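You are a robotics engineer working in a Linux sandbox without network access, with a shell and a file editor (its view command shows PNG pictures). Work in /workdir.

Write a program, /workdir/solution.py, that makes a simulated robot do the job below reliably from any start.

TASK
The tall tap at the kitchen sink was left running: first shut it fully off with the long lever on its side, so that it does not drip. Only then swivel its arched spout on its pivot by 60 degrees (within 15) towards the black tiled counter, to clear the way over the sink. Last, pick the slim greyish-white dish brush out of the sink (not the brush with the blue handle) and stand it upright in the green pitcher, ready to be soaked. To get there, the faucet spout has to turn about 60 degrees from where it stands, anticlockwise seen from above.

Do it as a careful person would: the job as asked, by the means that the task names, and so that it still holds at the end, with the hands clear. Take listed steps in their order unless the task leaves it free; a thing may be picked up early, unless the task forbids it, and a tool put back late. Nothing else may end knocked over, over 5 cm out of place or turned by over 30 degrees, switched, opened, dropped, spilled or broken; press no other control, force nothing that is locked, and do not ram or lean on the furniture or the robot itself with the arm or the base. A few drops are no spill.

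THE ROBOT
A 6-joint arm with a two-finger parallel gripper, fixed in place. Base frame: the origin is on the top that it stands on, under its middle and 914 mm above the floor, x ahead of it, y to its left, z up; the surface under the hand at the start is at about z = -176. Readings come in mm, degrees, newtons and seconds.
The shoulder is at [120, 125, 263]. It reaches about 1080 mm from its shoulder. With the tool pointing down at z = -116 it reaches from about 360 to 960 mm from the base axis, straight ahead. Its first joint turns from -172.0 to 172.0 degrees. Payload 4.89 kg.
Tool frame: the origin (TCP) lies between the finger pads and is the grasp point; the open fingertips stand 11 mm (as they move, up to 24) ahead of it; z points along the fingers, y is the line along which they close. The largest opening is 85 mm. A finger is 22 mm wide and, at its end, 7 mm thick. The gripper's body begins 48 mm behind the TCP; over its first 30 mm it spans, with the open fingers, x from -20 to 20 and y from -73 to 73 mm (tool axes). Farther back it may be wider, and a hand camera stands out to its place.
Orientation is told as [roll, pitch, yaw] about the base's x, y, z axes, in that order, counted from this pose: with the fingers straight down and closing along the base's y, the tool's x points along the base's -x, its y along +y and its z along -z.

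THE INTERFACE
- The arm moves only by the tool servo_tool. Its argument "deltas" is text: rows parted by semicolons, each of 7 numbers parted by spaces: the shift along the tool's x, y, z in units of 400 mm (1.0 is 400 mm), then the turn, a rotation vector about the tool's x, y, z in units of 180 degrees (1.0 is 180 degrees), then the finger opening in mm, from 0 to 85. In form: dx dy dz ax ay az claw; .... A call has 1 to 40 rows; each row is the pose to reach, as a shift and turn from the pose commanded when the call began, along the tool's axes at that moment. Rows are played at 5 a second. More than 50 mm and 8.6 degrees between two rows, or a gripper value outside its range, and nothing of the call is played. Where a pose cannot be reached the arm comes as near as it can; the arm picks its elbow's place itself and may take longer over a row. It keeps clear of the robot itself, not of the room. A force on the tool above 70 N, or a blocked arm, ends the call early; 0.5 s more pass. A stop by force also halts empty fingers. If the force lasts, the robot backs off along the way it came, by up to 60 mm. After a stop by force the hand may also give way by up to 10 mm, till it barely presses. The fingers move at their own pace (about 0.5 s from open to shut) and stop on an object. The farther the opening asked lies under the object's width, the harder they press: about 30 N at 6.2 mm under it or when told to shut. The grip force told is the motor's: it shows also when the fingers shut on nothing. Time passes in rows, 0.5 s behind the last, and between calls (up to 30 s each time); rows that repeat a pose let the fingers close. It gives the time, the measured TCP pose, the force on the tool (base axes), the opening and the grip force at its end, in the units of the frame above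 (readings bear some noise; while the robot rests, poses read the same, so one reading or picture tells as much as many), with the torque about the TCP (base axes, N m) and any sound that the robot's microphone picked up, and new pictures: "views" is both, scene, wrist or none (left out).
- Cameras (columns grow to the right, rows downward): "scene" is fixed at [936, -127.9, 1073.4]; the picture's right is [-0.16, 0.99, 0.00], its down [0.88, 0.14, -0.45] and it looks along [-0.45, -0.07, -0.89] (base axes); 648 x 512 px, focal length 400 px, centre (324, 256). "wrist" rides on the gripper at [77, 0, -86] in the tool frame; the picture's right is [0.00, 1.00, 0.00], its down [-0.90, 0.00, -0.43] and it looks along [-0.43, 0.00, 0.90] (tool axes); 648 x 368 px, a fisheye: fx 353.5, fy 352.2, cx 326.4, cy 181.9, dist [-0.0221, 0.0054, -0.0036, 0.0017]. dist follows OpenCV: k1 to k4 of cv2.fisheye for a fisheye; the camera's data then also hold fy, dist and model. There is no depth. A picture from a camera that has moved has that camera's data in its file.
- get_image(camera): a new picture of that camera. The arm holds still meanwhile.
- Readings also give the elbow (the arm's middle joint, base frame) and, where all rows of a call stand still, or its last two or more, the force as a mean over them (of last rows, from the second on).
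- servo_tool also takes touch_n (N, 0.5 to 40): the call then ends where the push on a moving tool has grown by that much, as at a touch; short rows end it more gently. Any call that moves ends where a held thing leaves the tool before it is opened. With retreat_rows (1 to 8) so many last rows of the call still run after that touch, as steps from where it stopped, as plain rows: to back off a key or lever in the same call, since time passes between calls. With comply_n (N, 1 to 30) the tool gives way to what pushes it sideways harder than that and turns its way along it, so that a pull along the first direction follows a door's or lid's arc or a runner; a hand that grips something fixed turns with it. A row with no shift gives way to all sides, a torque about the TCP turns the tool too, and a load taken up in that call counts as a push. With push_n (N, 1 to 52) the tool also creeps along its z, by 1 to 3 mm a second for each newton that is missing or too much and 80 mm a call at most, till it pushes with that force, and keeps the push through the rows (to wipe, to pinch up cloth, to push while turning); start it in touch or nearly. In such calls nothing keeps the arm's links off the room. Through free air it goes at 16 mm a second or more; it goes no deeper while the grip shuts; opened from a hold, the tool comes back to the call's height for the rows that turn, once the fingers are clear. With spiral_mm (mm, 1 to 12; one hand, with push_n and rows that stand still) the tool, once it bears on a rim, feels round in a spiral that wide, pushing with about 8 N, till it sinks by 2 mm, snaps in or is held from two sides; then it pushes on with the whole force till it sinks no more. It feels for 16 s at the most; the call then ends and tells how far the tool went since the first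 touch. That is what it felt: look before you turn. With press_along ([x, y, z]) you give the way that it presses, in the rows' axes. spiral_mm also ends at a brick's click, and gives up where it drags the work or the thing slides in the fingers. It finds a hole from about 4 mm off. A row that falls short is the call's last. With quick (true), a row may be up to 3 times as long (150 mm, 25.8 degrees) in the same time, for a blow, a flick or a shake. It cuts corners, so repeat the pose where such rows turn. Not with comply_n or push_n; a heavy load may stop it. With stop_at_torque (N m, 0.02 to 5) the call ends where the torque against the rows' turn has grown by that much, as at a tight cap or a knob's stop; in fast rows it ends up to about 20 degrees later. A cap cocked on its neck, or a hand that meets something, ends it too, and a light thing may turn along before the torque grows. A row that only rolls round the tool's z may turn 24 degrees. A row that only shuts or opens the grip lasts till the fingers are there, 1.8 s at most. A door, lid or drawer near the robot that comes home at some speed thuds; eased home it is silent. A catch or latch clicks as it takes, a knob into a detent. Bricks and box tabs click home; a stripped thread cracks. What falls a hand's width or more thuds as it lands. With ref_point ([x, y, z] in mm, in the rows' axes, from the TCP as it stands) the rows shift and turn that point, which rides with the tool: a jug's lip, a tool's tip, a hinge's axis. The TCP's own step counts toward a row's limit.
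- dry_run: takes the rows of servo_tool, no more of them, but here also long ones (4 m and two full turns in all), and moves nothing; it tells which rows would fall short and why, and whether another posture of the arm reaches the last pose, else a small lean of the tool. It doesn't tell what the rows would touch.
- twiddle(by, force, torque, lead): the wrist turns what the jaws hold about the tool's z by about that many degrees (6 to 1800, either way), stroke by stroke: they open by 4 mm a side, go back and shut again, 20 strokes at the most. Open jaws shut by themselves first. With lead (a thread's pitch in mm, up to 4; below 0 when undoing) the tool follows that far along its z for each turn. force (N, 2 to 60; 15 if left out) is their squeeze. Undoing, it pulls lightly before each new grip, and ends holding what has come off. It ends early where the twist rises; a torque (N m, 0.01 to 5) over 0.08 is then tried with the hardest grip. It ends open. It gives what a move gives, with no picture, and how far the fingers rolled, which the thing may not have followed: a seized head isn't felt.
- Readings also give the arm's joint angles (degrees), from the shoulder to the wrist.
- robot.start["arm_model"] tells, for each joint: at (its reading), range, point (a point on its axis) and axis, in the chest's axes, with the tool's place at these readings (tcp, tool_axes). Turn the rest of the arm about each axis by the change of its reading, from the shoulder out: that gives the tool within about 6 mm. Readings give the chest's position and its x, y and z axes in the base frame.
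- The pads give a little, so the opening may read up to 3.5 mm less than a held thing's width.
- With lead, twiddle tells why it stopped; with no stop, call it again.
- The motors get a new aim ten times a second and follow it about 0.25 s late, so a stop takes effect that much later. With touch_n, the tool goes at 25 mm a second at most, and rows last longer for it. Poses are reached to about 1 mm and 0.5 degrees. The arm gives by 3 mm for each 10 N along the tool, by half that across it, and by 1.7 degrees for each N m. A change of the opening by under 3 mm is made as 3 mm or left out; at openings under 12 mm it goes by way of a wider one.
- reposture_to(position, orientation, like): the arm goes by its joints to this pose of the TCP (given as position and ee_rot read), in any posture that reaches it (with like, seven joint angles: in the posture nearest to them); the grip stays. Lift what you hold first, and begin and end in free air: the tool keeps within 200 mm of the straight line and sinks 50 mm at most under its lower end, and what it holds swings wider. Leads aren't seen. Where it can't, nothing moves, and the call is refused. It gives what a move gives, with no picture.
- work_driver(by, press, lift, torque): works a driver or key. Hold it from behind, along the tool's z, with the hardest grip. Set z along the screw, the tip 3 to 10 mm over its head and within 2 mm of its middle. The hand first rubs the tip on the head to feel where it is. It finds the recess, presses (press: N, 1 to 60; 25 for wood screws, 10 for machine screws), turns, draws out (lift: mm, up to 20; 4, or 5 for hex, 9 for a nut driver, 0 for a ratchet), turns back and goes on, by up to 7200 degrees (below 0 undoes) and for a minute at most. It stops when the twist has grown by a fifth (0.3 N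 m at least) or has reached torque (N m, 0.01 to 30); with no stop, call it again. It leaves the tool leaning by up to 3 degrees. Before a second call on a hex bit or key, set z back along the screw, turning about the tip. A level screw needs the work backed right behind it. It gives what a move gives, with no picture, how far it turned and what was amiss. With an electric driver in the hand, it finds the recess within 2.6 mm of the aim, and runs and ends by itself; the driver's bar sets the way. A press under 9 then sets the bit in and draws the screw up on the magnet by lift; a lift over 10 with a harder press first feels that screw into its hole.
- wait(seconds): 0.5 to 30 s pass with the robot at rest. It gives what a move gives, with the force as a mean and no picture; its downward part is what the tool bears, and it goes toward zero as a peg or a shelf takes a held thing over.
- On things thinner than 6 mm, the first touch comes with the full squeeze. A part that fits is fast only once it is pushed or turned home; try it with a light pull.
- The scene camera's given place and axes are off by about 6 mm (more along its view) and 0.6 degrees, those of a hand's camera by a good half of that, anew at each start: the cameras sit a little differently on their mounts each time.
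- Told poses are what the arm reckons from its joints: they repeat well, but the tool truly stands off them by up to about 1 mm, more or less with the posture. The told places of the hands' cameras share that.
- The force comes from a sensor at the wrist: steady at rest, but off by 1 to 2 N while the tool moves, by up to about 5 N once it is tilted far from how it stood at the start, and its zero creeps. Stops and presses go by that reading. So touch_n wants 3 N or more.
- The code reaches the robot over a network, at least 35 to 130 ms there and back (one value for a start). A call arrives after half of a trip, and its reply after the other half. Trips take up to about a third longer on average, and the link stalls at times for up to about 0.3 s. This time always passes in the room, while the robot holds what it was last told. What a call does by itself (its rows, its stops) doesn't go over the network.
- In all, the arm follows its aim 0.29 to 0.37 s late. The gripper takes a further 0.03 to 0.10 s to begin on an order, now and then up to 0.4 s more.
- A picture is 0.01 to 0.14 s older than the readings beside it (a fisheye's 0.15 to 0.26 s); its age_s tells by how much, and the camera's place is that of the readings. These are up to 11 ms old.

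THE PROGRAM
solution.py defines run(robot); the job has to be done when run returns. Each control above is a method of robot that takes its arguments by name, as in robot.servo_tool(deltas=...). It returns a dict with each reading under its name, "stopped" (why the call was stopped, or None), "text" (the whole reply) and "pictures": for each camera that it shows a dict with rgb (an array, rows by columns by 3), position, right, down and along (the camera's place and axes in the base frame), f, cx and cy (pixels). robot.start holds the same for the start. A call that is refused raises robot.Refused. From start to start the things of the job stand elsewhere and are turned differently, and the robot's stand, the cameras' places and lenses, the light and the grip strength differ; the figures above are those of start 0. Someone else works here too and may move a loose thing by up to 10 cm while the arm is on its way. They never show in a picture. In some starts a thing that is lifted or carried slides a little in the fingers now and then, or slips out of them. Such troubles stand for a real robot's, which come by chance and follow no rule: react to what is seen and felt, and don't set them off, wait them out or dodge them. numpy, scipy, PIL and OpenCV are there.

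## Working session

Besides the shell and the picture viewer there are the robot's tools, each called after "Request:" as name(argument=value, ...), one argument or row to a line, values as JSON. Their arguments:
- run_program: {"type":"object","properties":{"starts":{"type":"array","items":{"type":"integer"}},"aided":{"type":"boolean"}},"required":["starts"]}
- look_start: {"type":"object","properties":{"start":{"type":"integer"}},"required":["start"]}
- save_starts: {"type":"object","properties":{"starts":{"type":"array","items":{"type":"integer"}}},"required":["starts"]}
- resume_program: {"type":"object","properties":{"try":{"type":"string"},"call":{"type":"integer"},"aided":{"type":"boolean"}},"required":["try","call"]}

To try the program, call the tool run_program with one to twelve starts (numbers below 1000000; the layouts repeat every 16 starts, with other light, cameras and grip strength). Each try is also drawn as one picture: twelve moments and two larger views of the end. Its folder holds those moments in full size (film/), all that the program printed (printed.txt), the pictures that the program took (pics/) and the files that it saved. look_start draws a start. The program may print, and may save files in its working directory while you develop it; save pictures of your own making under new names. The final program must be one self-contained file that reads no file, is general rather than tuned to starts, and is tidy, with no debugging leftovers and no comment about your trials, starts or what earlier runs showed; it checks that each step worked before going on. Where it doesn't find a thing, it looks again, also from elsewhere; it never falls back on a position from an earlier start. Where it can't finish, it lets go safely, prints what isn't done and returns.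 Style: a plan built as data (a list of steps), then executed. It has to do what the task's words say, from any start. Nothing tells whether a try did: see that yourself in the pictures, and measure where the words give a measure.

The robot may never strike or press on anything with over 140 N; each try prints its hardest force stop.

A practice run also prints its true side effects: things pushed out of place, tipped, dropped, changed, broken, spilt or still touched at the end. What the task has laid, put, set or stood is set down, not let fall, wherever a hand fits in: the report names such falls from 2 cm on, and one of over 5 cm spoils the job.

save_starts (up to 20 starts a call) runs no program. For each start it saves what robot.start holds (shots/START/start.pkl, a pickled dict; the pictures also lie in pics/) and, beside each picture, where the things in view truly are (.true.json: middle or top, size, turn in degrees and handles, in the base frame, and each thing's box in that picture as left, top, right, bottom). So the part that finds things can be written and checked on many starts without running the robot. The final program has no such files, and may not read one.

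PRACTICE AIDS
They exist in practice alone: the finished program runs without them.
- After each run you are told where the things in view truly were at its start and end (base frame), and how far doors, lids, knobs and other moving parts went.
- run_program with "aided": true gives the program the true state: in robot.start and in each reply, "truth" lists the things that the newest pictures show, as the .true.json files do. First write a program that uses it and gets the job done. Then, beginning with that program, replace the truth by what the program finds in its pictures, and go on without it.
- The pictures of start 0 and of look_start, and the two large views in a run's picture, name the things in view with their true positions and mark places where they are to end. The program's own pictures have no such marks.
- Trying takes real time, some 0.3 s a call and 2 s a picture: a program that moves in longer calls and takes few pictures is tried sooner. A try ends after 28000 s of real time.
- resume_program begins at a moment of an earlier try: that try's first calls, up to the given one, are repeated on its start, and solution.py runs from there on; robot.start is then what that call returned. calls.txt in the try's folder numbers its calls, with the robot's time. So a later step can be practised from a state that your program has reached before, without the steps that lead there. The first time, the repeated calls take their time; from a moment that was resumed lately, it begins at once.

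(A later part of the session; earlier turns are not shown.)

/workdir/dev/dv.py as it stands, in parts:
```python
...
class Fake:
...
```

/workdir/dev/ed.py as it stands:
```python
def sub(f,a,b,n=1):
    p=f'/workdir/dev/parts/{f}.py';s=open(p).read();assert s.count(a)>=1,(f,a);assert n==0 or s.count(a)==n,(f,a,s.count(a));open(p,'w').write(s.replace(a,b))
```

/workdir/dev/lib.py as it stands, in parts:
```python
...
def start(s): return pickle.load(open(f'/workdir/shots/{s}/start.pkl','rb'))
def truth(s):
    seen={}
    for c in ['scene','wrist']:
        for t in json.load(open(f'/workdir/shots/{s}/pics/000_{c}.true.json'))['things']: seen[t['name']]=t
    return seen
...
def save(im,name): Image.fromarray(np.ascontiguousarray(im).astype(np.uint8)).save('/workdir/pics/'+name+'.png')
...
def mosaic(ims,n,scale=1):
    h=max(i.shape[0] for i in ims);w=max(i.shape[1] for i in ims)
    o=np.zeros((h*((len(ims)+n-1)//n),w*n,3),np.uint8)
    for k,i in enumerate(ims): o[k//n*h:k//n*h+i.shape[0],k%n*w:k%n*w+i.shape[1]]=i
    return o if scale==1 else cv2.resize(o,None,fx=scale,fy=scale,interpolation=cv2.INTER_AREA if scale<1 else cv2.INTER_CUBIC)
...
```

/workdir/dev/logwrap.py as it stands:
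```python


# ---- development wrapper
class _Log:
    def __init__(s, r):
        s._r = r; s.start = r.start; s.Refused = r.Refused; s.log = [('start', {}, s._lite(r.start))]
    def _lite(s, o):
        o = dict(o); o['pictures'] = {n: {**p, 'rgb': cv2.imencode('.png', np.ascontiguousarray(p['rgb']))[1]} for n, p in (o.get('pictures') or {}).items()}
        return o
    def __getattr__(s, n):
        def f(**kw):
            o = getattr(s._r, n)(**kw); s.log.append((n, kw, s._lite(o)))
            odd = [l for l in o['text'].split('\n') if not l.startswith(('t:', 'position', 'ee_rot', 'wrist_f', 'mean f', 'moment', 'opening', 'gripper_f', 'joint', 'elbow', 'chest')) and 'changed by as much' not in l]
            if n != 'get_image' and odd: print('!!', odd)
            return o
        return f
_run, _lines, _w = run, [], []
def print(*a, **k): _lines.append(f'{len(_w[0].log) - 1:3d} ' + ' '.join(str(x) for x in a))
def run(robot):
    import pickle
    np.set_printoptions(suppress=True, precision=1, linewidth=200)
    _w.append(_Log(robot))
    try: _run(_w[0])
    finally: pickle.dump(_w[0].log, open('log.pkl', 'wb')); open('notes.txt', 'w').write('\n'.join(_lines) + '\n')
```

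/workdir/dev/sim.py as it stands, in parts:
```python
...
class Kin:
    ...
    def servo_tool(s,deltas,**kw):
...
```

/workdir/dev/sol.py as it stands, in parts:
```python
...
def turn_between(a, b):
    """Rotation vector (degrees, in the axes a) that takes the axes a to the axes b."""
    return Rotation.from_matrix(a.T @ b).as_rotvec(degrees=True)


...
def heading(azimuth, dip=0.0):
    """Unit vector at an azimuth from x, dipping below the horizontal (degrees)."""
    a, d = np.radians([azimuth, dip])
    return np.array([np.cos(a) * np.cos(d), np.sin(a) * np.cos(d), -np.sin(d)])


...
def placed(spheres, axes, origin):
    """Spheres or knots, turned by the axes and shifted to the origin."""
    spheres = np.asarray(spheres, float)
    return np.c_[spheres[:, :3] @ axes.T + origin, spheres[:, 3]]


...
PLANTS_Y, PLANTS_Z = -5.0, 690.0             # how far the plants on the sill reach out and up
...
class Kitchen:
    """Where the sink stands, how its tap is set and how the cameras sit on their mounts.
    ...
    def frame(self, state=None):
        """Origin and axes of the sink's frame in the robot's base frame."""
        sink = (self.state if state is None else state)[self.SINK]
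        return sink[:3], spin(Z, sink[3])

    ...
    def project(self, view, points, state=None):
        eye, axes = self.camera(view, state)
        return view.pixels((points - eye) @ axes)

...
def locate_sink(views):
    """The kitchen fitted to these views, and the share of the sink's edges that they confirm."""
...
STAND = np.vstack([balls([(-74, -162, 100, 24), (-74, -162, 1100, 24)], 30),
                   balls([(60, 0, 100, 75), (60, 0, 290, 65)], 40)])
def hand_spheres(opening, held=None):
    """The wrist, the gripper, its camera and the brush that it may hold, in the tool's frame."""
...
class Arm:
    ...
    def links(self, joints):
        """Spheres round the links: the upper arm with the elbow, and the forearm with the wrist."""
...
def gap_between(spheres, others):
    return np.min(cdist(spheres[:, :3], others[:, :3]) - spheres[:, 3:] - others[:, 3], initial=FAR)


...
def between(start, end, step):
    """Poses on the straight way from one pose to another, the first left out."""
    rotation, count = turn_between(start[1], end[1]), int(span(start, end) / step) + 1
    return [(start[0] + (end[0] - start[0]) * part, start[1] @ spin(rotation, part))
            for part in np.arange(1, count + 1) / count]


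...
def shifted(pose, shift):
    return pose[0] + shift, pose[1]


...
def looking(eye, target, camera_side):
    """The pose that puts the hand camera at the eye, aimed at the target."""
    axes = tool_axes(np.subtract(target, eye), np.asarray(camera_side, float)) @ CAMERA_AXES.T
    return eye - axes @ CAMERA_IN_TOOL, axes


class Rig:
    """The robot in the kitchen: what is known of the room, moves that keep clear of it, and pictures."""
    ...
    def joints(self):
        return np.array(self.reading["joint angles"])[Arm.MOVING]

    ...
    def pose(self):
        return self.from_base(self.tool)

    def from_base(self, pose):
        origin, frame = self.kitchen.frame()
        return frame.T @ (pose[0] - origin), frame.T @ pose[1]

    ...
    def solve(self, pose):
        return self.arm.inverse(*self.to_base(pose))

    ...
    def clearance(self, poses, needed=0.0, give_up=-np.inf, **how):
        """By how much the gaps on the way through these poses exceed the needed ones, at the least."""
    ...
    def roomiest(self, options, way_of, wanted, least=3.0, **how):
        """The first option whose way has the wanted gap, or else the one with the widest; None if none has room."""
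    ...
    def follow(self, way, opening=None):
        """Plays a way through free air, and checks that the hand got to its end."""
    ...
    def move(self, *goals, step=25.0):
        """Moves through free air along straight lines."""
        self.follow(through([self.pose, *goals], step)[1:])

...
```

View /workdir/pics/m1.png

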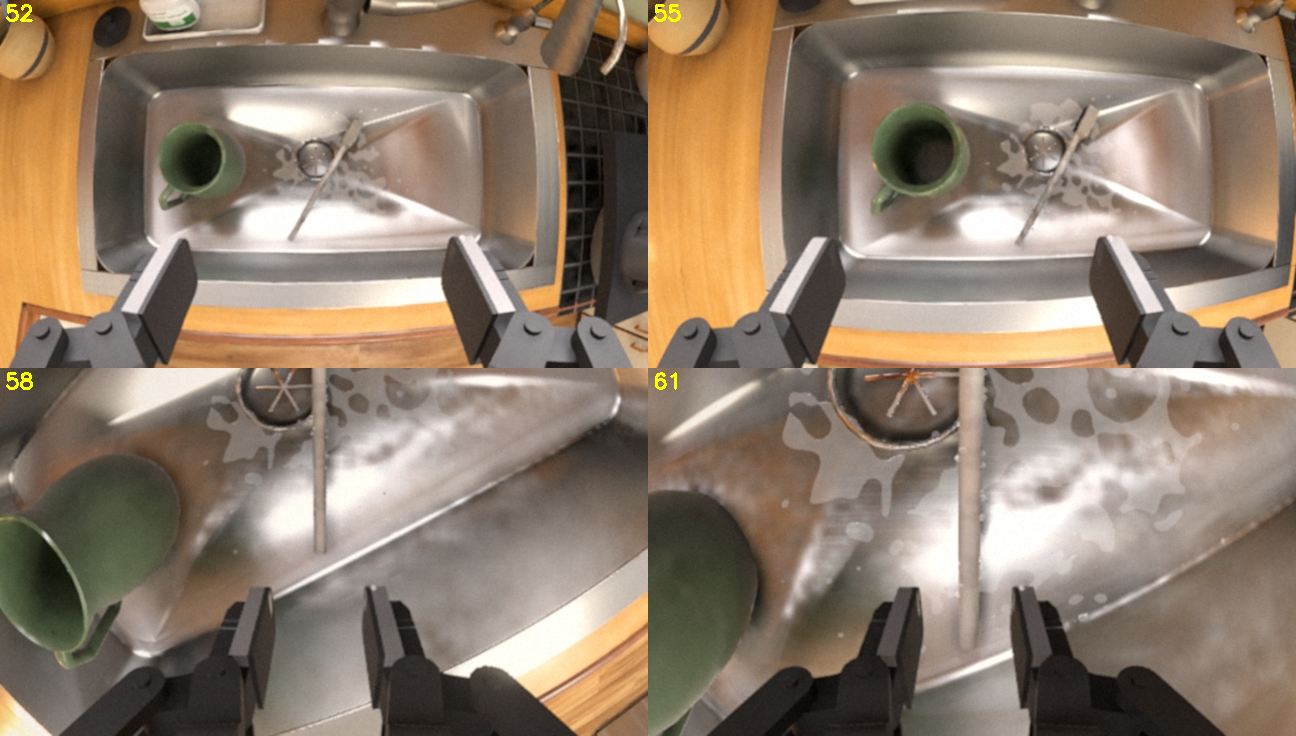

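View /workdir/pics/m.png

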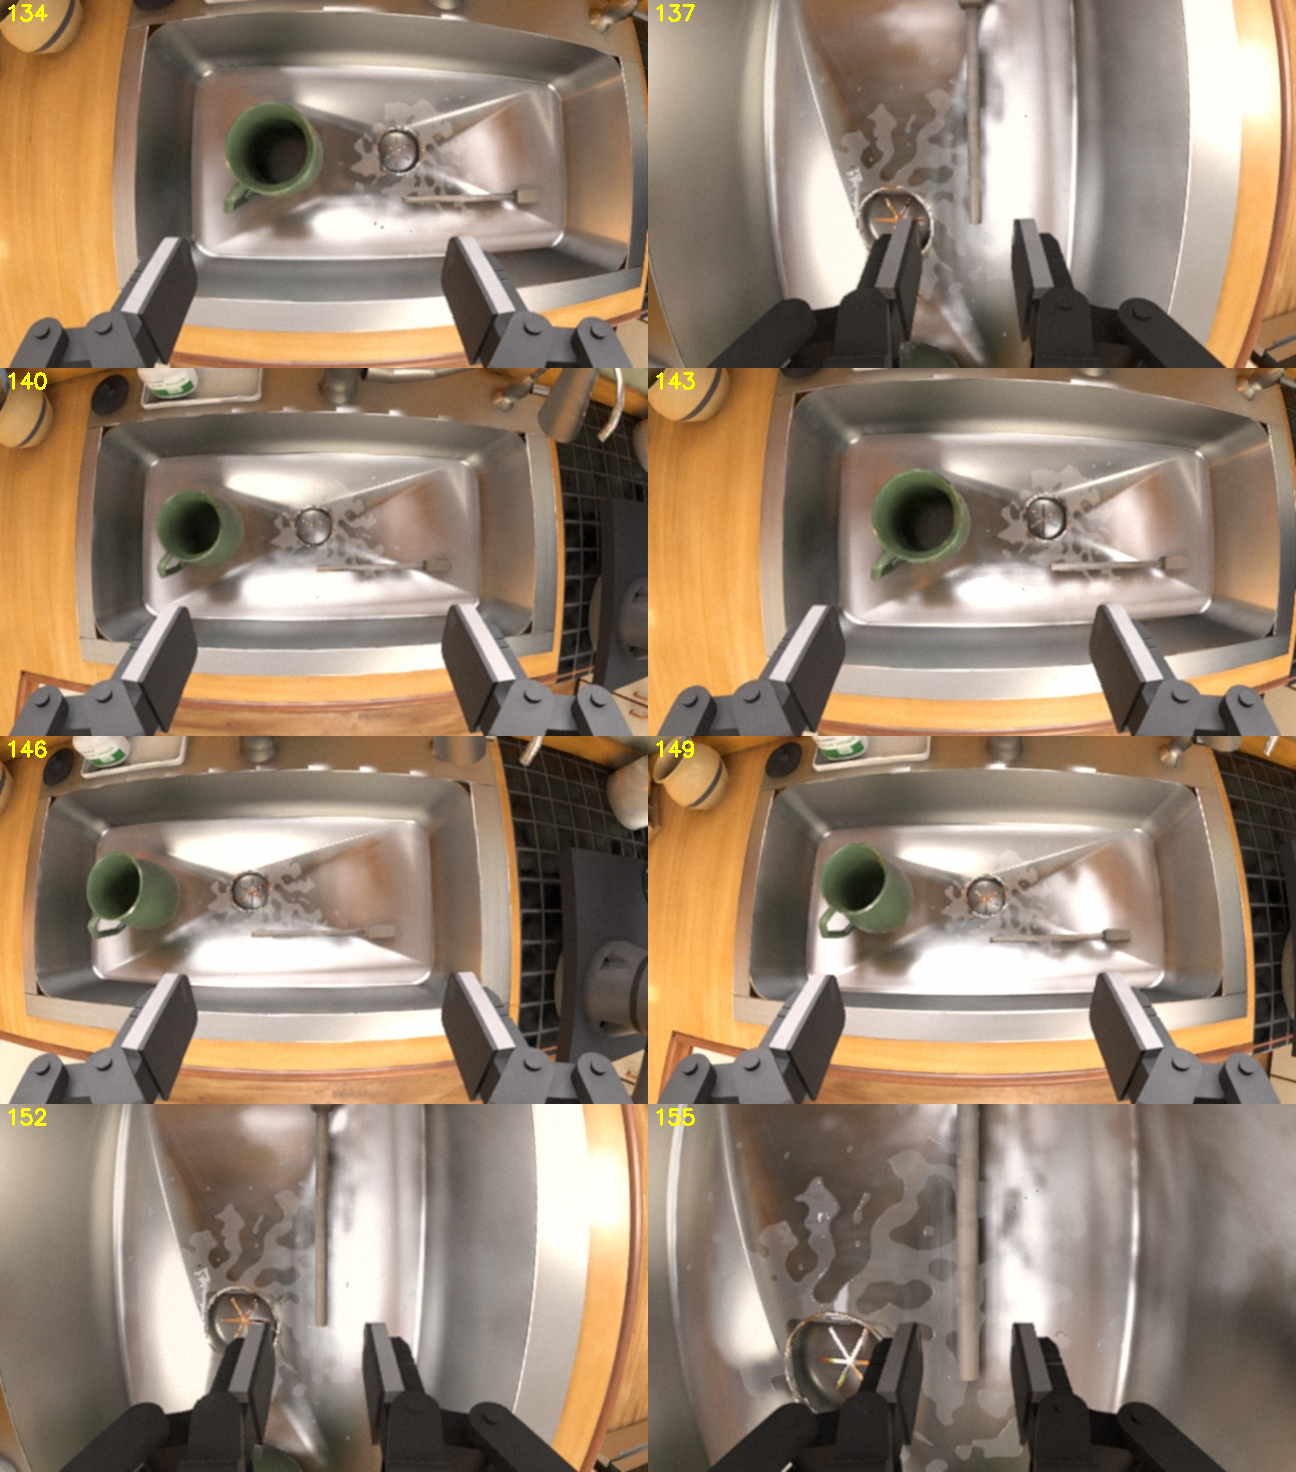

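```bash
cd /workdir/dev; cat sim.py | head -70; cat > t2.py <<'E'
from dv import *
rows=[]
for s in lib.ALL:
    st=lib.start(s)
    try: fr=lib.frame(s)
    except Exception: continue
    rig=Rig(Fake(st)); rig.kitchen=Kitchen(fr[0],fr[1],np.degrees(fr[2]))
    p,a=rig.pose
    hand=placed(hand_spheres(85),a,p)
    miss=PLANTS_Y+30-np.min(hand[:,1]-hand[:,3])
    up,lo=rig.arm.links(rig.joints)
    g=gap_between(lo,STAND[:35]); gu=gap_between(up,STAND[:35])
    if miss>0 or min(g,gu)<40: print(s,p,'miss %.0f'%miss,'mast %.0f %.0f'%(g,gu),rig.joints)
E
python t2.py
```

```text
# kinematic dry run of the program with canned perception
from dv import *
class Kin:
    class Refused(Exception): pass
    def __init__(s,st,quiet=False):
        s.start=lib.start(st);s.arm=Arm(s.start);s.r=dict(s.start);s.t=0;s.quiet=quiet
        s.pose=np.array(s.r['position'],float),Rotation.from_euler('xyz',s.r['ee_rot'],degrees=True).as_matrix()@DOWN
    def servo_tool(s,deltas,**kw):
        rows=np.array([[float(x) for x in r.split()] for r in deltas.split(';')]);p,R=s.pose;prev=s.pose;stopped=None
        if kw.get('touch_n')==3: rows=rows[:len(rows)//2];stopped='touch'
        for r in rows:
            cur=p+R@r[:3]*400,R@spin(r[3:6],180)
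            assert np.linalg.norm(cur[0]-prev[0])<50 and np.linalg.norm(turn_between(prev[1],cur[1]))<8.6,(cur[0]-prev[0],turn_between(prev[1],cur[1]))
            prev=cur
        s.pose=cur;q=s.arm.inverse(*cur);s.t+=len(rows)/5+.5
        s.r=dict(s.r,position=cur[0],ee_rot=Rotation.from_matrix(cur[1]@DOWN).as_euler('xyz',degrees=True),opening=max(rows[-1,6],12 if cur[0][2]<250 or s.r['opening']==12 else 26),stopped=stopped,t=s.t);s.r['joint angles']=np.insert(q,2,0)
        if not s.quiet: print('   ->',len(rows),cur[0],q)
        return s.r
    def wait(s,seconds):s.t+=seconds;return s.r
    def get_image(s,camera):return s.start
def canned(st,brushes,pc,handle=200):
    fr=lib.frame(st);brushes=list(brushes)
    sol.locate_sink=lambda V:(Kitchen(fr[0],fr[1],np.degrees(fr[2])),1)
    Kitchen.fit=lambda *a:1;Kitchen.measure_angle=lambda s,v,part,a:({'lever':0,'spout':58}[part],1)
    def fb(*a):
        t,az=brushes.pop(0) if len(brushes)>1 else brushes[0];return Brush.lying(np.r_[t,0.],heading(az),8*heading(az-90))
    sol.find_brush=fb;sol.find_pitcher=lambda *a:Pitcher(pc,[handle])
    sol.refind_lying_brush=lambda k,v,b:b;sol.measure_held_brush=lambda k,v,p,h:h;sol.mouth_is_at=sol.rod_stands_in=lambda *a:True
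if __name__=='__main__':
    st=int(sys.argv[1]);canned(st,[((89,335),-90)],[float(x) for x in sys.argv[2:4]] or (259,309))
    r=Kin(st);t=time.time();sol.run(r);print(r.t,time.time()-t)
2 [-253.3   78.1  542.4] miss 21 mast 108 163 [-64.5  -9.3  84.2  74.9  90.  -64.5]
11 [-262.6   67.1  555.9] miss 32 mast 104 162 [-66.4  -8.6  81.6  73.   90.  -66.4]
12 [-361.1   92.1  634.7] miss 7 mast 70 209 [-80.  -14.9  73.7  58.8  89.9 -79.9]
16 [-378.4   78.5  635.1] miss 21 mast 62 210 [-83.3 -14.4  73.2  58.7  90.  -83.2]
19 [-429.3   46.4  630.4] miss 53 mast 36 213 [-92.3 -13.7  73.6  59.9  90.  -92.3]
22 [-244.4  -14.5  640.2] miss 120 mast -36 104 [-116.6    3.    57.2   60.2   90.  -116.6]
27 [-391.7   69.1  596.6] miss 30 mast 55 226 [-85.7 -16.7  81.2  64.5  90.  -85.7]
37 [-199.2  153.2  602.9] miss -48 mast 21 140 [-98.9  -2.2  68.5  66.3  90.  -99. ]
105 [-458.1  -76.4  632.7] miss 176 mast 34 116 [-95.2   1.7  59.8  61.3  89.9 -95.2]
202 [-409.8   57.7  580.7] miss 42 mast 46 233 [-88.9 -17.2  84.2  67.   90.  -88.9]
208 [-498.4   17.9  572.4] miss 82 mast 3 217 [-103.   -15.7   84.4   68.8   90.  -103. ]
211 [-315.9   70.4  619.9] miss 29 mast 88 176 [-73.6 -10.2  72.7  62.5  89.9 -73.5]
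212 [-358.4   94.3  543.5] miss 5 mast 71 240 [-79.4 -20.1  91.8  71.7  90.  -79.4]
219 [-235.7   98.4  574.4] miss 1 mast 113 156 [-61.1  -8.4  78.7  70.4  90.  -61.1]
225 [-423.9   49.8  621.1] miss 50 mast 39 217 [-91.3 -14.5  75.7  61.2  90.  -91.3]
226 [-391.3   70.   599.9] miss 30 mast 55 225 [-85.6 -16.5  80.6  63.9  90.  -85.6]
227 [-395.4   66.6  584.5] miss 33 mast 53 230 [-86.4 -17.3  83.6  66.3  90.  -86.4]
230 [-166.7  139.3  549.9] miss -34 mast 22 190 [-98.   -9.7  83.4  73.7  90.  -98. ]
231 [-406.6   59.4  554.2] miss 40 mast 47 237 [-88.4 -18.6  89.2  70.6  90.  -88.4]
239 [-406.6   59.6  547.5] miss 40 mast 47 237 [-88.4 -18.9  90.4  71.5  90.  -88.5]
243 [-323.2   38.9  575. ] miss 61 mast 84 176 [-75.8  -9.8  79.6  69.9  90.1 -75.7]
245 [-284.   178.5  577.5] miss -73 mast -12 210 [-107.4  -14.7   82.9   68.2   90.  -107.5]
247 [-437.1   41.7  552.6] miss 58 mast 32 230 [-93.5 -17.8  88.9  71.1  90.  -93.6]
251 [-383.6   74.9  566.4] miss 25 mast 59 236 [-84.2 -18.5  87.2  68.7  90.  -84.2]
252 [-448.1   36.8  510.7] miss 63 mast 27 228 [-95.3 -19.3  96.3  77.2  90.  -95.3]
253 [-353.4   98.8  531.3] miss 1 mast 73 242 [-78.4 -20.7  94.   73.3  90.  -78.4]
```

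```bash
cd /workdir/dev; cat > t3.py <<'E'
from dv import *
ims=[]
for s in (22,208,245,37):
    st=lib.start(s); p=st['pictures']['scene']
    im=p['rgb'].copy()
    rig=Rig(Fake(st))
    up,lo=rig.arm.links(rig.joints)
    for S,c in ((up,(255,0,0)),(lo,(0,255,0)),(STAND,(0,255,255))):
        for uv in lib.project(p,S[:,:3]): cv2.circle(im,np.int32(uv),1,c,-1)
    print(s,p['position'],st['elbow'])
    ims.append(im)
lib.save(lib.mosaic(ims,2),'m')
E
python t3.py; cat ../runs/018_start22/calls.txt | cut -c1-300; cat ../runs/018_start208/calls.txt | cut -c1-300
```

```text
22 [ 144.1 -361.8 1158.4] [55.9, -22.9, 687.1]
208 [ 316.    -6.6 1202.9] [92.9, 110.0, 672.1]
245 [ 581.  -715.5 1108.7] [99.1, 100.9, 674.1]
37 [ 499.2 -775.8 1124.2] [68.9, 15.0, 688.0]
1 2.4 s servo_tool
2 4.7 s servo_tool
1 2.4 s servo_tool
2 4.5 s servo_tool
```

View /workdir/pics/m.png

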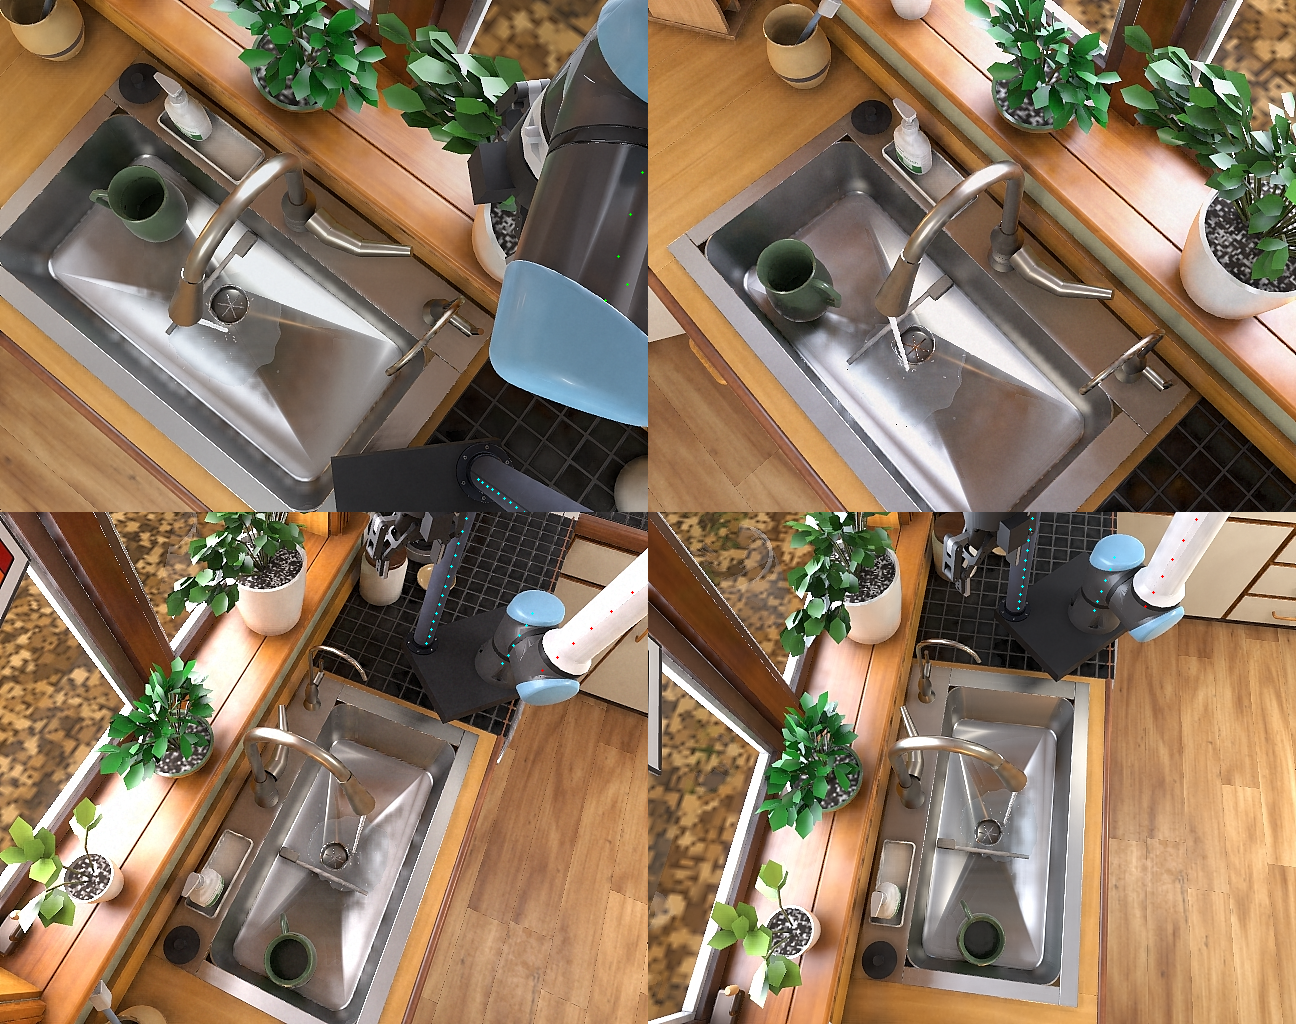

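```bash
cd /workdir/dev; cat mk.sh build.sh; cat > probe1.py <<'E'

def run(robot):
    rig = Rig(robot)
    rig.kitchen, a = locate_sink(rig.first_views)
    frame = rig.kitchen.frame()[1]
    back, left = -heading(rig.joints[0]) @ frame, heading(rig.joints[0] + 90) @ frame
    first = True
    for name, main in (("up", 90 * Z), ("back", 90 * back), ("y", 90 * Y)):
        for aside in (0, 15, 30, 50, 80):
            position, axes = rig.pose
            part = between(rig.pose, shifted(rig.pose, main + aside * left), 15)
            rows = [np.r_[axes.T @ (p - position) / 400, turn_between(axes, a) / 180, 85] for p, a in part]
            r = robot.dry_run(deltas="; ".join(" ".join(f"{v:.6f}" for v in row) for row in rows))
            if first: print({k: v for k, v in r.items() if k != 'pictures'}); first = False
            g = [gap_between(rig.arm.links(rig.solve(p))[1], STAND[:35]) for p in part]
            print(name, aside, np.round(g), r["text"][:110].replace("\n", " "))
E
cat sol.py probe1.py > ../solution.py
```

```text
cd /workdir/dev; sh build.sh; cat sol.py logwrap.py > ../solution.py
#!/bin/bash
cd /workdir/dev; cat parts/*.py > sol.py
```

Request:
run_program(
  starts=[22,208,245],
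)

```text
start 22: the program ran to its end; ended at 3 s after 15 calls; force stops 0; side effects: none; picture: runs/019_start22/film.png
truly, at the start (base frame, mm): faucet lever middle [85.0, -575.0, 82.0], turned to 45.0 degrees (shut 0.0, open 45.0); faucet spout middle [236.0, -556.0, 315.0], turned to 0.0 degrees (shut 0.0, open 60.0); dish brush middle [355.0, -553.0, -166.0], turned -135.0 degrees; stoneware pitcher middle [472.0, -716.0, -85.0], turned -10.0 degrees; jade plant middle [-137.0, -492.0, 492.0], turned -135.0 degrees; sink window right sash middle [-230.0, -572.0, 718.0], turned to 0.0 degrees (shut 0.0, open 40.0); mint plant middle [128.0, -765.0, 412.0], turned -135.0 degrees
truly, at the end (base frame, mm): faucet lever middle [85.0, -575.0, 82.0], turned to 45.0 degrees (shut 0.0, open 45.0); faucet spout middle [236.0, -556.0, 315.0], turned to 0.0 degrees (shut 0.0, open 60.0); dish brush middle [355.0, -553.0, -166.0], turned -135.0 degrees; stoneware pitcher middle [472.0, -716.0, -85.0], turned -10.0 degrees; jade plant middle [-137.0, -492.0, 492.0], turned -135.0 degrees; sink window right sash middle [-230.0, -572.0, 718.0], turned to 0.0 degrees (shut 0.0, open 40.0); mint plant middle [128.0, -765.0, 412.0], turned -135.0 degrees
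truly, parts that move: faucet lever turns from 0 (shut) to 45 (open) degrees: 45 at the start, 45 to 45 on the way, 45 at the end; faucet spout turns from 0 (shut) to 60 (open) degrees: 0 at the start, 0 to 0 on the way, 0 at the end; sink window right sash turns from 0 (shut) to 40 (open) degrees: 0 at the start, 0 to 0 on the way, 0 at the end
ort': "row 2, 3, 4, 5, 6, 7 (row 2: the arm would meet the robot's body; short by 12.0 mm and 0.0 degrees; no clear posture reaches the last pose from here; it does with the tool turned by [0.0, 30.0, 0.0] degrees about the base axes)"}
up 0 [-37. -38. -37. -37. -37. -35. -34.] would fall short: row 2, 3, 4, 5, 6, 7 (row 2: the arm would meet the robot's body; short by 12.0 mm and 0.0 d
up 15 [-36. -36. -34. -33. -31. -29. -28.] would fall short: row 2, 3, 4, 5, 6, 7 (row 2: the arm would meet the robot's body; short by 10.0 mm and 0.0 d
up 30 [-35. -34. -30. -29. -25. -23. -20.] would fall short: row 2, 3, 4, 5, 6, 7 (row 2: the arm would meet the robot's body; short by 4.0 mm and 0.0 de
up 50 [-34. -31. -27. -23. -19. -16. -11.] would fall short: row 4, 5, 6, 7 (row 4: the arm would meet the robot's body; short by 10.0 mm and 0.0 degrees
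up 80 [-33. -29. -24. -20. -16. -12.  -7.  -2.   3.] every row is in reach
back 0 [-39. -40. -40. -38. -42. -42. -43.] would fall short: row 1, 2, 3, 4, 5, 6, 7 (row 1: the arm would meet the robot's body; short by 6.0 mm and 0.0
back 15 [-38. -37. -37. -35. -36. -36. -35.] would fall short: row 1, 2, 3, 4, 5, 6, 7 (row 1: the arm would meet the robot's body; short by 6.0 mm and 0.0
back 30 [-37. -35. -34. -30. -29. -29. -26.] would fall short: row 1, 2, 3, 4, 5, 6, 7 (row 1: the arm would meet the robot's body; short by 5.0 mm and 0.0
back 50 [-36. -32. -30. -26. -22. -19. -16.] would fall short: row 1, 2, 3, 4, 5, 6, 7 (row 1: the arm would meet the robot's body; short by 6.0 mm and 0.0
back 80 [-34. -31. -27. -23. -19. -14. -10.  -5.   1.] would fall short: row 2, 3, 4, 5, 6, 7, 8, 9 (row 2: the arm would meet the robot's body; short by 14.0 mm and
y 0 [-37. -35. -34. -31. -29. -29. -27.] would fall short: row 1, 2, 3, 4, 5, 6, 7 (row 1: the arm would meet the robot's body; short by 5.0 mm and 0.0
y 15 [-36. -33. -31. -28. -24. -21. -19.] would fall short: row 1, 2, 3, 4, 5, 6, 7 (row 1: the arm would meet the robot's body; short by 4.0 mm and 0.0
y 30 [-35. -31. -28. -24. -19. -14. -10.] would fall short: row 1, 2, 3, 4, 5, 6, 7 (row 1: the arm would meet the robot's body; short by 4.0 mm and 0.0
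y 50 [-34. -30. -25. -21. -17. -12.  -6.  -1.] would fall short: row 2, 3, 4, 5, 6, 7, 8 (row 2: the arm would meet the robot's body; short by 15.0 mm and 0.
y 80 [-33. -29. -24. -19. -14.  -8.  -3.   2.   8.  13.] would fall short: row 2, 3, 4, 5, 6, 7, 8, 9, 10 (row 2: the arm would meet the robot's body; short by 9.0 mm

start 208: the program ran to its end; ended at 3 s after 15 calls; force stops 0; side effects: none; picture: runs/019_start208/film.png
truly, at the start (base frame, mm): faucet lever middle [517.0, -396.0, 82.0], turned to 45.0 degrees (shut 0.0, open 45.0); faucet spout middle [610.0, -276.0, 315.0], turned to 0.0 degrees (shut 0.0, open 60.0); dish brush middle [692.0, -190.0, -166.0], turned -90.0 degrees; stoneware pitcher middle [848.0, -89.0, -85.0], turned -159.0 degrees; jade plant middle [301.0, -495.0, 492.0], turned -90.0 degrees; sink window right crank middle [110.0, -555.0, 355.0], turned to 0.0 degrees (shut 0.0, open 720.0); sink window right sash middle [292.0, -618.0, 718.0], turned to 0.0 degrees (shut 0.0, open 40.0)
truly, at the end (base frame, mm): faucet lever middle [517.0, -396.0, 82.0], turned to 45.0 degrees (shut 0.0, open 45.0); faucet spout middle [610.0, -276.0, 315.0], turned to 0.0 degrees (shut 0.0, open 60.0); dish brush middle [692.0, -190.0, -166.0], turned -90.0 degrees; stoneware pitcher middle [848.0, -89.0, -85.0], turned -159.0 degrees; jade plant middle [301.0, -495.0, 492.0], turned -90.0 degrees; sink window right crank middle [110.0, -555.0, 355.0], turned to 0.0 degrees (shut 0.0, open 720.0); sink window right sash middle [292.0, -618.0, 718.0], turned to 0.0 degrees (shut 0.0, open 40.0)
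truly, parts that move: faucet lever turns from 0 (shut) to 45 (open) degrees: 45 at the start, 45 to 45 on the way, 45 at the end; faucet spout turns from 0 (shut) to 60 (open) degrees: 0 at the start, 0 to 0 on the way, 0 at the end; sink window right crank turns from 0 (shut) to 720 (open) degrees: 0 at the start, 0 to 0 on the way, 0 at the end; sink window right sash turns from 0 (shut) to 40 (open) degrees: 0 at the start, 0 to 0 on the way, 0 at the end
{'stopped': None, 'text': "would fall short: row 1, 2, 3, 4, 5, 6, 7 (row 1: the arm would meet the robot's body; short by 10.0 mm and 0.0 degrees; no clear posture reaches the last pose from here; it does with the tool turned by [-21.0, 21.0, 0.0] degrees about the base axes)", 'would fall short': "row 1, 2, 3, 4, 5, 6, 7 (row 1: the arm would meet the robot's body; short by 10.0 mm and 0.0 degrees; no clear posture reaches the last pose from here; it does with the tool turned by [-21.0, 21.0, 0.0] degrees about the base axes)"}
up 0 [2. 2. 3. 2. 3. 3. 3.] would fall short: row 1, 2, 3, 4, 5, 6, 7 (row 1: the arm would meet the robot's body; short by 10.0 mm and 0.
up 15 [ 3.  5.  6.  7.  8. 10. 11.] would fall short: row 1, 2, 3, 4, 5, 6, 7 (row 1: the arm would meet the robot's body; short by 10.0 mm and 0.
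up 30 [ 4.  7. 10. 12. 14. 17. 20.] would fall short: row 1, 2, 3, 4, 5, 6, 7 (row 1: the arm would meet the robot's body; short by 9.0 mm and 0.0
up 50 [ 6. 10. 15. 18. 22. 26. 30.] would fall short: row 1, 2, 3, 4, 5, 6, 7 (row 1: the arm would meet the robot's body; short by 9.0 mm and 0.0
up 80 [ 7. 12. 17. 22. 27. 32. 36. 40. 45.] would fall short: row 1, 2, 3, 4, 5, 6, 7, 8, 9 (row 1: the arm would meet the robot's body; short by 3.0 mm a
back 0 [ 2.  1. -1. -1. -1. -0.  4.] would fall short: row 2, 3, 4, 5, 6, 7 (row 2: the arm would meet the robot's body; short by 6.0 mm and 0.0 de
back 15 [ 3.  3.  4.  5.  6.  7. 10.] would fall short: row 4, 5, 6, 7 (row 4: the arm would meet the robot's body; short by 5.0 mm and 0.0 degrees;
back 30 [ 4.  6.  8. 10. 13. 16. 19.] every row is in reach
back 50 [ 6.  9. 13. 18. 22. 26. 32.] every row is in reach
back 80 [ 8. 12. 17. 22. 27. 33. 38. 44. 50.] every row is in reach
y 0 [ -0.  -3.  -6.  -9. -10.  -8.  -3.] would fall short: row 2, 3, 4, 5, 6, 7 (row 2: the arm would meet the robot's body; short by 14.0 mm and 0.0 d
y 15 [ 1. -1. -2. -4. -3.  1.] would fall short: row 2, 3, 4, 5, 6 (row 2: the arm would meet the robot's body; short by 13.0 mm and 0.0 degr
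y 30 [2. 3. 2. 3. 4. 7.] would fall short: row 3, 4, 5, 6 (row 3: the arm would meet the robot's body; short by 11.0 mm and 0.0 degrees
y 50 [ 4.  6.  8. 10. 13. 16. 18.] every row is in reach
y 80 [ 7. 10. 14. 18. 23. 28. 33. 38.] every row is in reach

start 245: the program ran to its end; ended at 3 s after 15 calls; force stops 0; side effects: none; picture: runs/019_start245/film.png
truly, at the start (base frame, mm): faucet lever middle [85.0, -646.0, 82.0], turned to 45.0 degrees (shut 0.0, open 45.0); faucet spout middle [236.0, -626.0, 315.0], turned to 0.0 degrees (shut 0.0, open 60.0); dish brush middle [355.0, -624.0, -166.0], turned -135.0 degrees; stoneware pitcher middle [519.0, -777.0, -85.0], turned 171.0 degrees; jade plant middle [-137.0, -563.0, 492.0], turned -135.0 degrees; sink window right sash middle [-230.0, -643.0, 718.0], turned to 0.0 degrees (shut 0.0, open 40.0)
truly, at the end (base frame, mm): faucet lever middle [85.0, -646.0, 82.0], turned to 45.0 degrees (shut 0.0, open 45.0); faucet spout middle [236.0, -626.0, 315.0], turned to 0.0 degrees (shut 0.0, open 60.0); dish brush middle [355.0, -624.0, -166.0], turned -135.0 degrees; stoneware pitcher middle [519.0, -777.0, -85.0], turned 171.0 degrees; jade plant middle [-137.0, -563.0, 492.0], turned -135.0 degrees; sink window right sash middle [-230.0, -643.0, 718.0], turned to 0.0 degrees (shut 0.0, open 40.0)
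truly, parts that move: faucet lever turns from 0 (shut) to 45 (open) degrees: 45 at the start, 45 to 45 on the way, 45 at the end; faucet spout turns from 0 (shut) to 60 (open) degrees: 0 at the start, 0 to 0 on the way, 0 at the end; sink window right sash turns from 0 (shut) to 40 (open) degrees: 0 at the start, 0 to 0 on the way, 0 at the end
{'stopped': None, 'text': "would fall short: row 1, 2, 3, 4, 5, 6, 7 (row 1: the arm would meet the robot's body; short by 8.0 mm and 0.0 degrees; no clear posture reaches the last pose from here; it does with the tool turned by [-21.0, 21.0, 0.0] degrees about the base axes)", 'would fall short': "row 1, 2, 3, 4, 5, 6, 7 (row 1: the arm would meet the robot's body; short by 8.0 mm and 0.0 degrees; no clear posture reaches the last pose from here; it does with the tool turned by [-21.0, 21.0, 0.0] degrees about the base axes)"}
up 0 [-13. -11. -12. -12. -11. -12. -12.] would fall short: row 1, 2, 3, 4, 5, 6, 7 (row 1: the arm would meet the robot's body; short by 8.0 mm and 0.0
up 15 [-12.  -9.  -8.  -7.  -6.  -4.  -4.] would fall short: row 1, 2, 3, 4, 5, 6, 7 (row 1: the arm would meet the robot's body; short by 8.0 mm and 0.0
up 30 [-10.  -7.  -4.  -3.  -0.   3.   5.] would fall short: row 1, 2, 3, 4, 5, 6, 7 (row 1: the arm would meet the robot's body; short by 8.0 mm and 0.0
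up 50 [-9. -4.  1.  4.  8. 12. 16.] would fall short: row 1, 2, 3, 4, 5, 6, 7 (row 1: the arm would meet the robot's body; short by 8.0 mm and 0.0
up 80 [-7. -2.  3.  8. 13. 17. 22. 26. 31.] would fall short: row 1, 2, 3, 4, 5, 6, 7, 8, 9 (row 1: the arm would meet the robot's body; short by 3.0 mm a
back 0 [-14. -14. -15. -15. -13.  -8.] would fall short: row 5, 6 (row 5: the arm would meet the robot's body; short by 7.0 mm and 0.0 degrees; no cl
back 15 [-12. -12. -11. -10.  -8.  -6.  -3.] every row is in reach
back 30 [-10.  -9.  -6.  -4.  -1.   2.   5.] every row is in reach
back 50 [-8. -6. -1.  3.  8. 13. 18.] every row is in reach
back 80 [-7. -2.  2.  7. 13. 18. 24. 30. 36.] every row is in reach
y 0 [-9. -6. -2.  3.  7. 12.] every row is in reach
y 15 [-8. -4.  0.  5. 11. 16. 22.] every row is in reach
y 30 [-7. -2.  2.  8. 13. 19. 24. 30.] every row is in reach
y 50 [-7. -1.  5. 11. 17. 23. 29. 36. 42.] every row is in reach
y 80 [-6.  1.  8. 15. 22. 30. 37. 43. 50. 56.] every row is in reach
```

```bash
cd /workdir/dev; cat > e1.py <<'E'
from ed import sub
sub('50_motion','''    def play(self, poses, opening=None, **options):
        """Plays poses as rows, one call's worth at a time; gives the reason of a stop, if any."""
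        self.opening = self.opening if opening is None else opening
        poses = [*poses, poses[-1]]
        for first in range(0, len(poses), 40):
            (position, axes), part = self.from_base(self.aim), poses[first:first + 40]
            rows = [np.r_[axes.T @ (p - position) / 400, turn_between(axes, a) / 180, self.opening] for p, a in part]
            text = "; ".join(" ".join(f"{value:.6f}" for value in row) for row in rows)
            self.reading = self.robot.servo_tool(deltas=text, **options)
''','''    def deltas(self, poses):
        position, axes = self.from_base(self.aim)
        rows = [np.r_[axes.T @ (p - position) / 400, turn_between(axes, a) / 180, self.opening] for p, a in poses]
        return "; ".join(" ".join(f"{value:.6f}" for value in row) for row in rows)

    def reaches(self, way):
        """Whether the robot would follow this way from where it is, without the arm meeting its own stand."""
        return not self.robot.dry_run(deltas=self.deltas(way[:40])).get("would fall short")

    def play(self, poses, opening=None, **options):
        """Plays poses as rows, one call's worth at a time; gives the reason of a stop, if any."""
        self.opening = self.opening if opening is None else opening
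        poses = [*poses, poses[-1]]
        for first in range(0, len(poses), 40):
            part = poses[first:first + 40]
            self.reading = self.robot.servo_tool(deltas=self.deltas(part), **options)
''')
sub('50_motion','''    def roomiest(self, options, way_of, wanted, least=3.0, **how):''','''    def roomiest(self, options, way_of, wanted, least=3.0, allowed=lambda option: True, **how):''')
sub('50_motion','''            if gap > widest:
''','''            if gap > widest and allowed(option):
''')
sub('50_motion','''        way = self.roomiest(ways, lambda poses: poses, wanted=-0.5, least=-25.0, needed=needed, **how)
''','''        way = self.roomiest(ways, list, wanted=-0.5, least=-25.0, allowed=self.reaches, needed=needed, **how)
''')
sub('60_tap','''def rise_above_plants(rig):
    rig.move(shifted(rig.pose, max(PLANTS_Z + 35 - rig.pose[0][2], 0) * Z), step=15)
''','''def sidle(rig, shift):
    """Shifts the hand, and swings it away from the camera's mast as far as the arm needs for that."""
    left = heading(rig.joints[0] + 90) @ rig.kitchen.frame()[1]
    for aside in (0, 30, 60, 90, 140, 200):
        way = between(rig.pose, shifted(rig.pose, shift + aside * left), 15)
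        if rig.reaches(way):
            return rig.follow(way)


def rise_above_plants(rig):
    sidle(rig, max(PLANTS_Z + 35 - rig.pose[0][2], 0) * Z)
''')
sub('60_tap','''        rig.move(shifted(rig.pose, missing / max(back[1], 0.7) * back), step=15)''','''        sidle(rig, missing / max(back[1], 0.7) * back)''')
E
python e1.py; sh build.sh; cat logwrap.py; cat > t4.py <<'E'
from dv import *
rigs=[]
for s in (0,5,6):
    fr=lib.frame(s);rig=Rig(Fake(lib.start(s)));rig.kitchen=Kitchen(fr[0],fr[1],np.degrees(fr[2]));rig.kitchen.state[4:6]=0,58;rigs.append(rig)
for z in (180,230,280,340):
  for y in (230,290,350):
    print(z,y,[ '%4.0f'%min(r.clearance([looking((x,y,z),(x,240,-170),-Y)],over_basin=True) for r in rigs) for x in (-200,-120,-40,40,120,200,280)])
E
python t4.py
```

```text
# ---- development wrapper
class _Log:
    def __init__(s, r):
        s._r = r; s.start = r.start; s.Refused = r.Refused; s.log = [('start', {}, s._lite(r.start))]
    def _lite(s, o):
        o = dict(o); o['pictures'] = {n: {**p, 'rgb': cv2.imencode('.png', np.ascontiguousarray(p['rgb']))[1]} for n, p in (o.get('pictures') or {}).items()}
        return o
    def __getattr__(s, n):
        def f(**kw):
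            o = getattr(s._r, n)(**kw); s.log.append((n, kw, s._lite(o)))
            odd = [l for l in o['text'].split('\n') if not l.startswith(('t:', 'position', 'ee_rot', 'wrist_f', 'mean f', 'moment', 'opening', 'gripper_f', 'joint', 'elbow', 'chest')) and 'changed by as much' not in l]
            if n != 'get_image' and odd: print('!!', odd)
            return o
        return f
_run, _lines, _w = run, [], []
def print(*a, **k): _lines.append(f'{len(_w[0].log) - 1:3d} ' + ' '.join(str(x) for x in a))
def run(robot):
    import pickle
    np.set_printoptions(suppress=True, precision=1, linewidth=200)
    _w.append(_Log(robot))
    try: _run(_w[0])
    finally: pickle.dump(_w[0].log, open('log.pkl', 'wb')); open('notes.txt', 'w').write('\n'.join(_lines) + '\n')
180 230 ['  53', '  53', '  52', '  53', '  53', '  53', '  53']
180 290 ['  48', '  48', '  48', '  48', '  48', '  48', '  48']
180 350 ['  47', '  47', '  47', '  47', '  47', '  47', '  47']
230 230 ['  55', '  87', '  66', '  87', ' 103', ' 103', ' 103']
230 290 ['  77', '  98', '  98', '  98', '  98', '  98', '  98']
230 350 ['  95', '  97', '  97', '  97', '  97', '  97', '  97']
280 230 ['  68', '  91', '  82', '  92', ' 122', ' 148', ' 153']
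280 290 ['  86', ' 123', ' 129', ' 148', ' 149', ' 149', ' 149']
280 350 [' 101', ' 143', ' 147', ' 147', ' 147', ' 147', ' 147']
340 230 ['  82', '  99', ' 104', ' 106', ' 134', ' 162', ' 174']
340 290 [' 104', ' 118', ' 129', ' 148', ' 181', ' 204', ' 209']
340 350 [' 117', ' 131', ' 144', ' 170', ' 206', ' 207', ' 207']
```

```bash
cd /workdir/dev; sed -i "s/if n != 'get_image' and odd/if n != 'get_image' and odd and 'every row' not in odd[0]/; s/print('!!', odd)/print('!!', n[:3], str(odd)[:150])/" logwrap.py; python - <<'E'
import lib
t=lib.truth(0)
print(t['dish brush']); print(t['stoneware pitcher'])
E
cat sm.sh
```

```text
{'name': 'dish brush', 'centre': [692.0, -190.0, -166.0], 'size': [24.0, 28.0, 269.0], 'yaw': -90.0, 'tilt': 88, 'foot_top_z': [-182.0, -150.0], 'box': [221, 141, 326, 155]}
{'name': 'stoneware pitcher', 'centre': [848.0, -89.0, -85.0], 'size': [173.0, 122.0, 181.0], 'yaw': -159.0, 'tilt': 0, 'foot_top_z': [-176.0, 5.0], 'box': [292, 188, 341, 261]}
# summary of a run: only what is out of the ordinary
for d in /workdir/runs/$1_*; do python - $d <<'P'
import sys,re
d=sys.argv[1];L=open(d+'/notes.txt').read().split('\n');o=[]
for l in L:
    l=re.sub(' +',' ',l).strip();w=l.split(' ')
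    if len(w)<2 or w[1] in('roomiest','done:','first') or re.search(r"\['stops so far: \d+'\]$",l):continue
    if w[1] in('fit','lever','spout','brush','pitcher','held','mouth','stands','lying','floor','seated') and len(sys.argv)<3:
        k=w[1]
        if k=='fit' and float(w[2])>.68:continue
        if k=='lever' and abs(float(w[2]))<1.6 and float(w[3])>.2:continue
        if k=='spout' and 57<=float(w[2])<=59.5 and float(w[3])>.2:continue
        if k=='brush':
            if float(w[2])>.72 and re.search(r'\[ ?(8[789]|9[0-3])\.\d* 33\d',l):continue
        if k=='pitcher':
            p=[float(x) for x in re.findall(r'-?[\d.]+',l.split('[')[1])[:2]];last=globals().get('pp',p);pp=p
            if float(w[2])>.6 and abs(p[0]-last[0])+abs(p[1]-last[1])<9:continue
        if k=='held' and float(w[2])>.93 and 12<float(l.split('[')[1].split(']')[0])<23:continue
        if k=='mouth' and float(w[2])>.8:continue
        if k=='stands' and float(w[2])>.09:continue
        if k=='lying' and float(w[2])>.85 and float(w[3])>.55:continue
        if k=='floor' and w[2:4]==['False','True'] and abs(float(l.strip(']').split()[-1]))<2.5:continue
        if k=='seated' and -2<float(l.strip(']').split()[-1])<5.5:continue
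    o.append(l[:200])
print('==',d.split('/')[-1],'|'.join(o))
P
done
```

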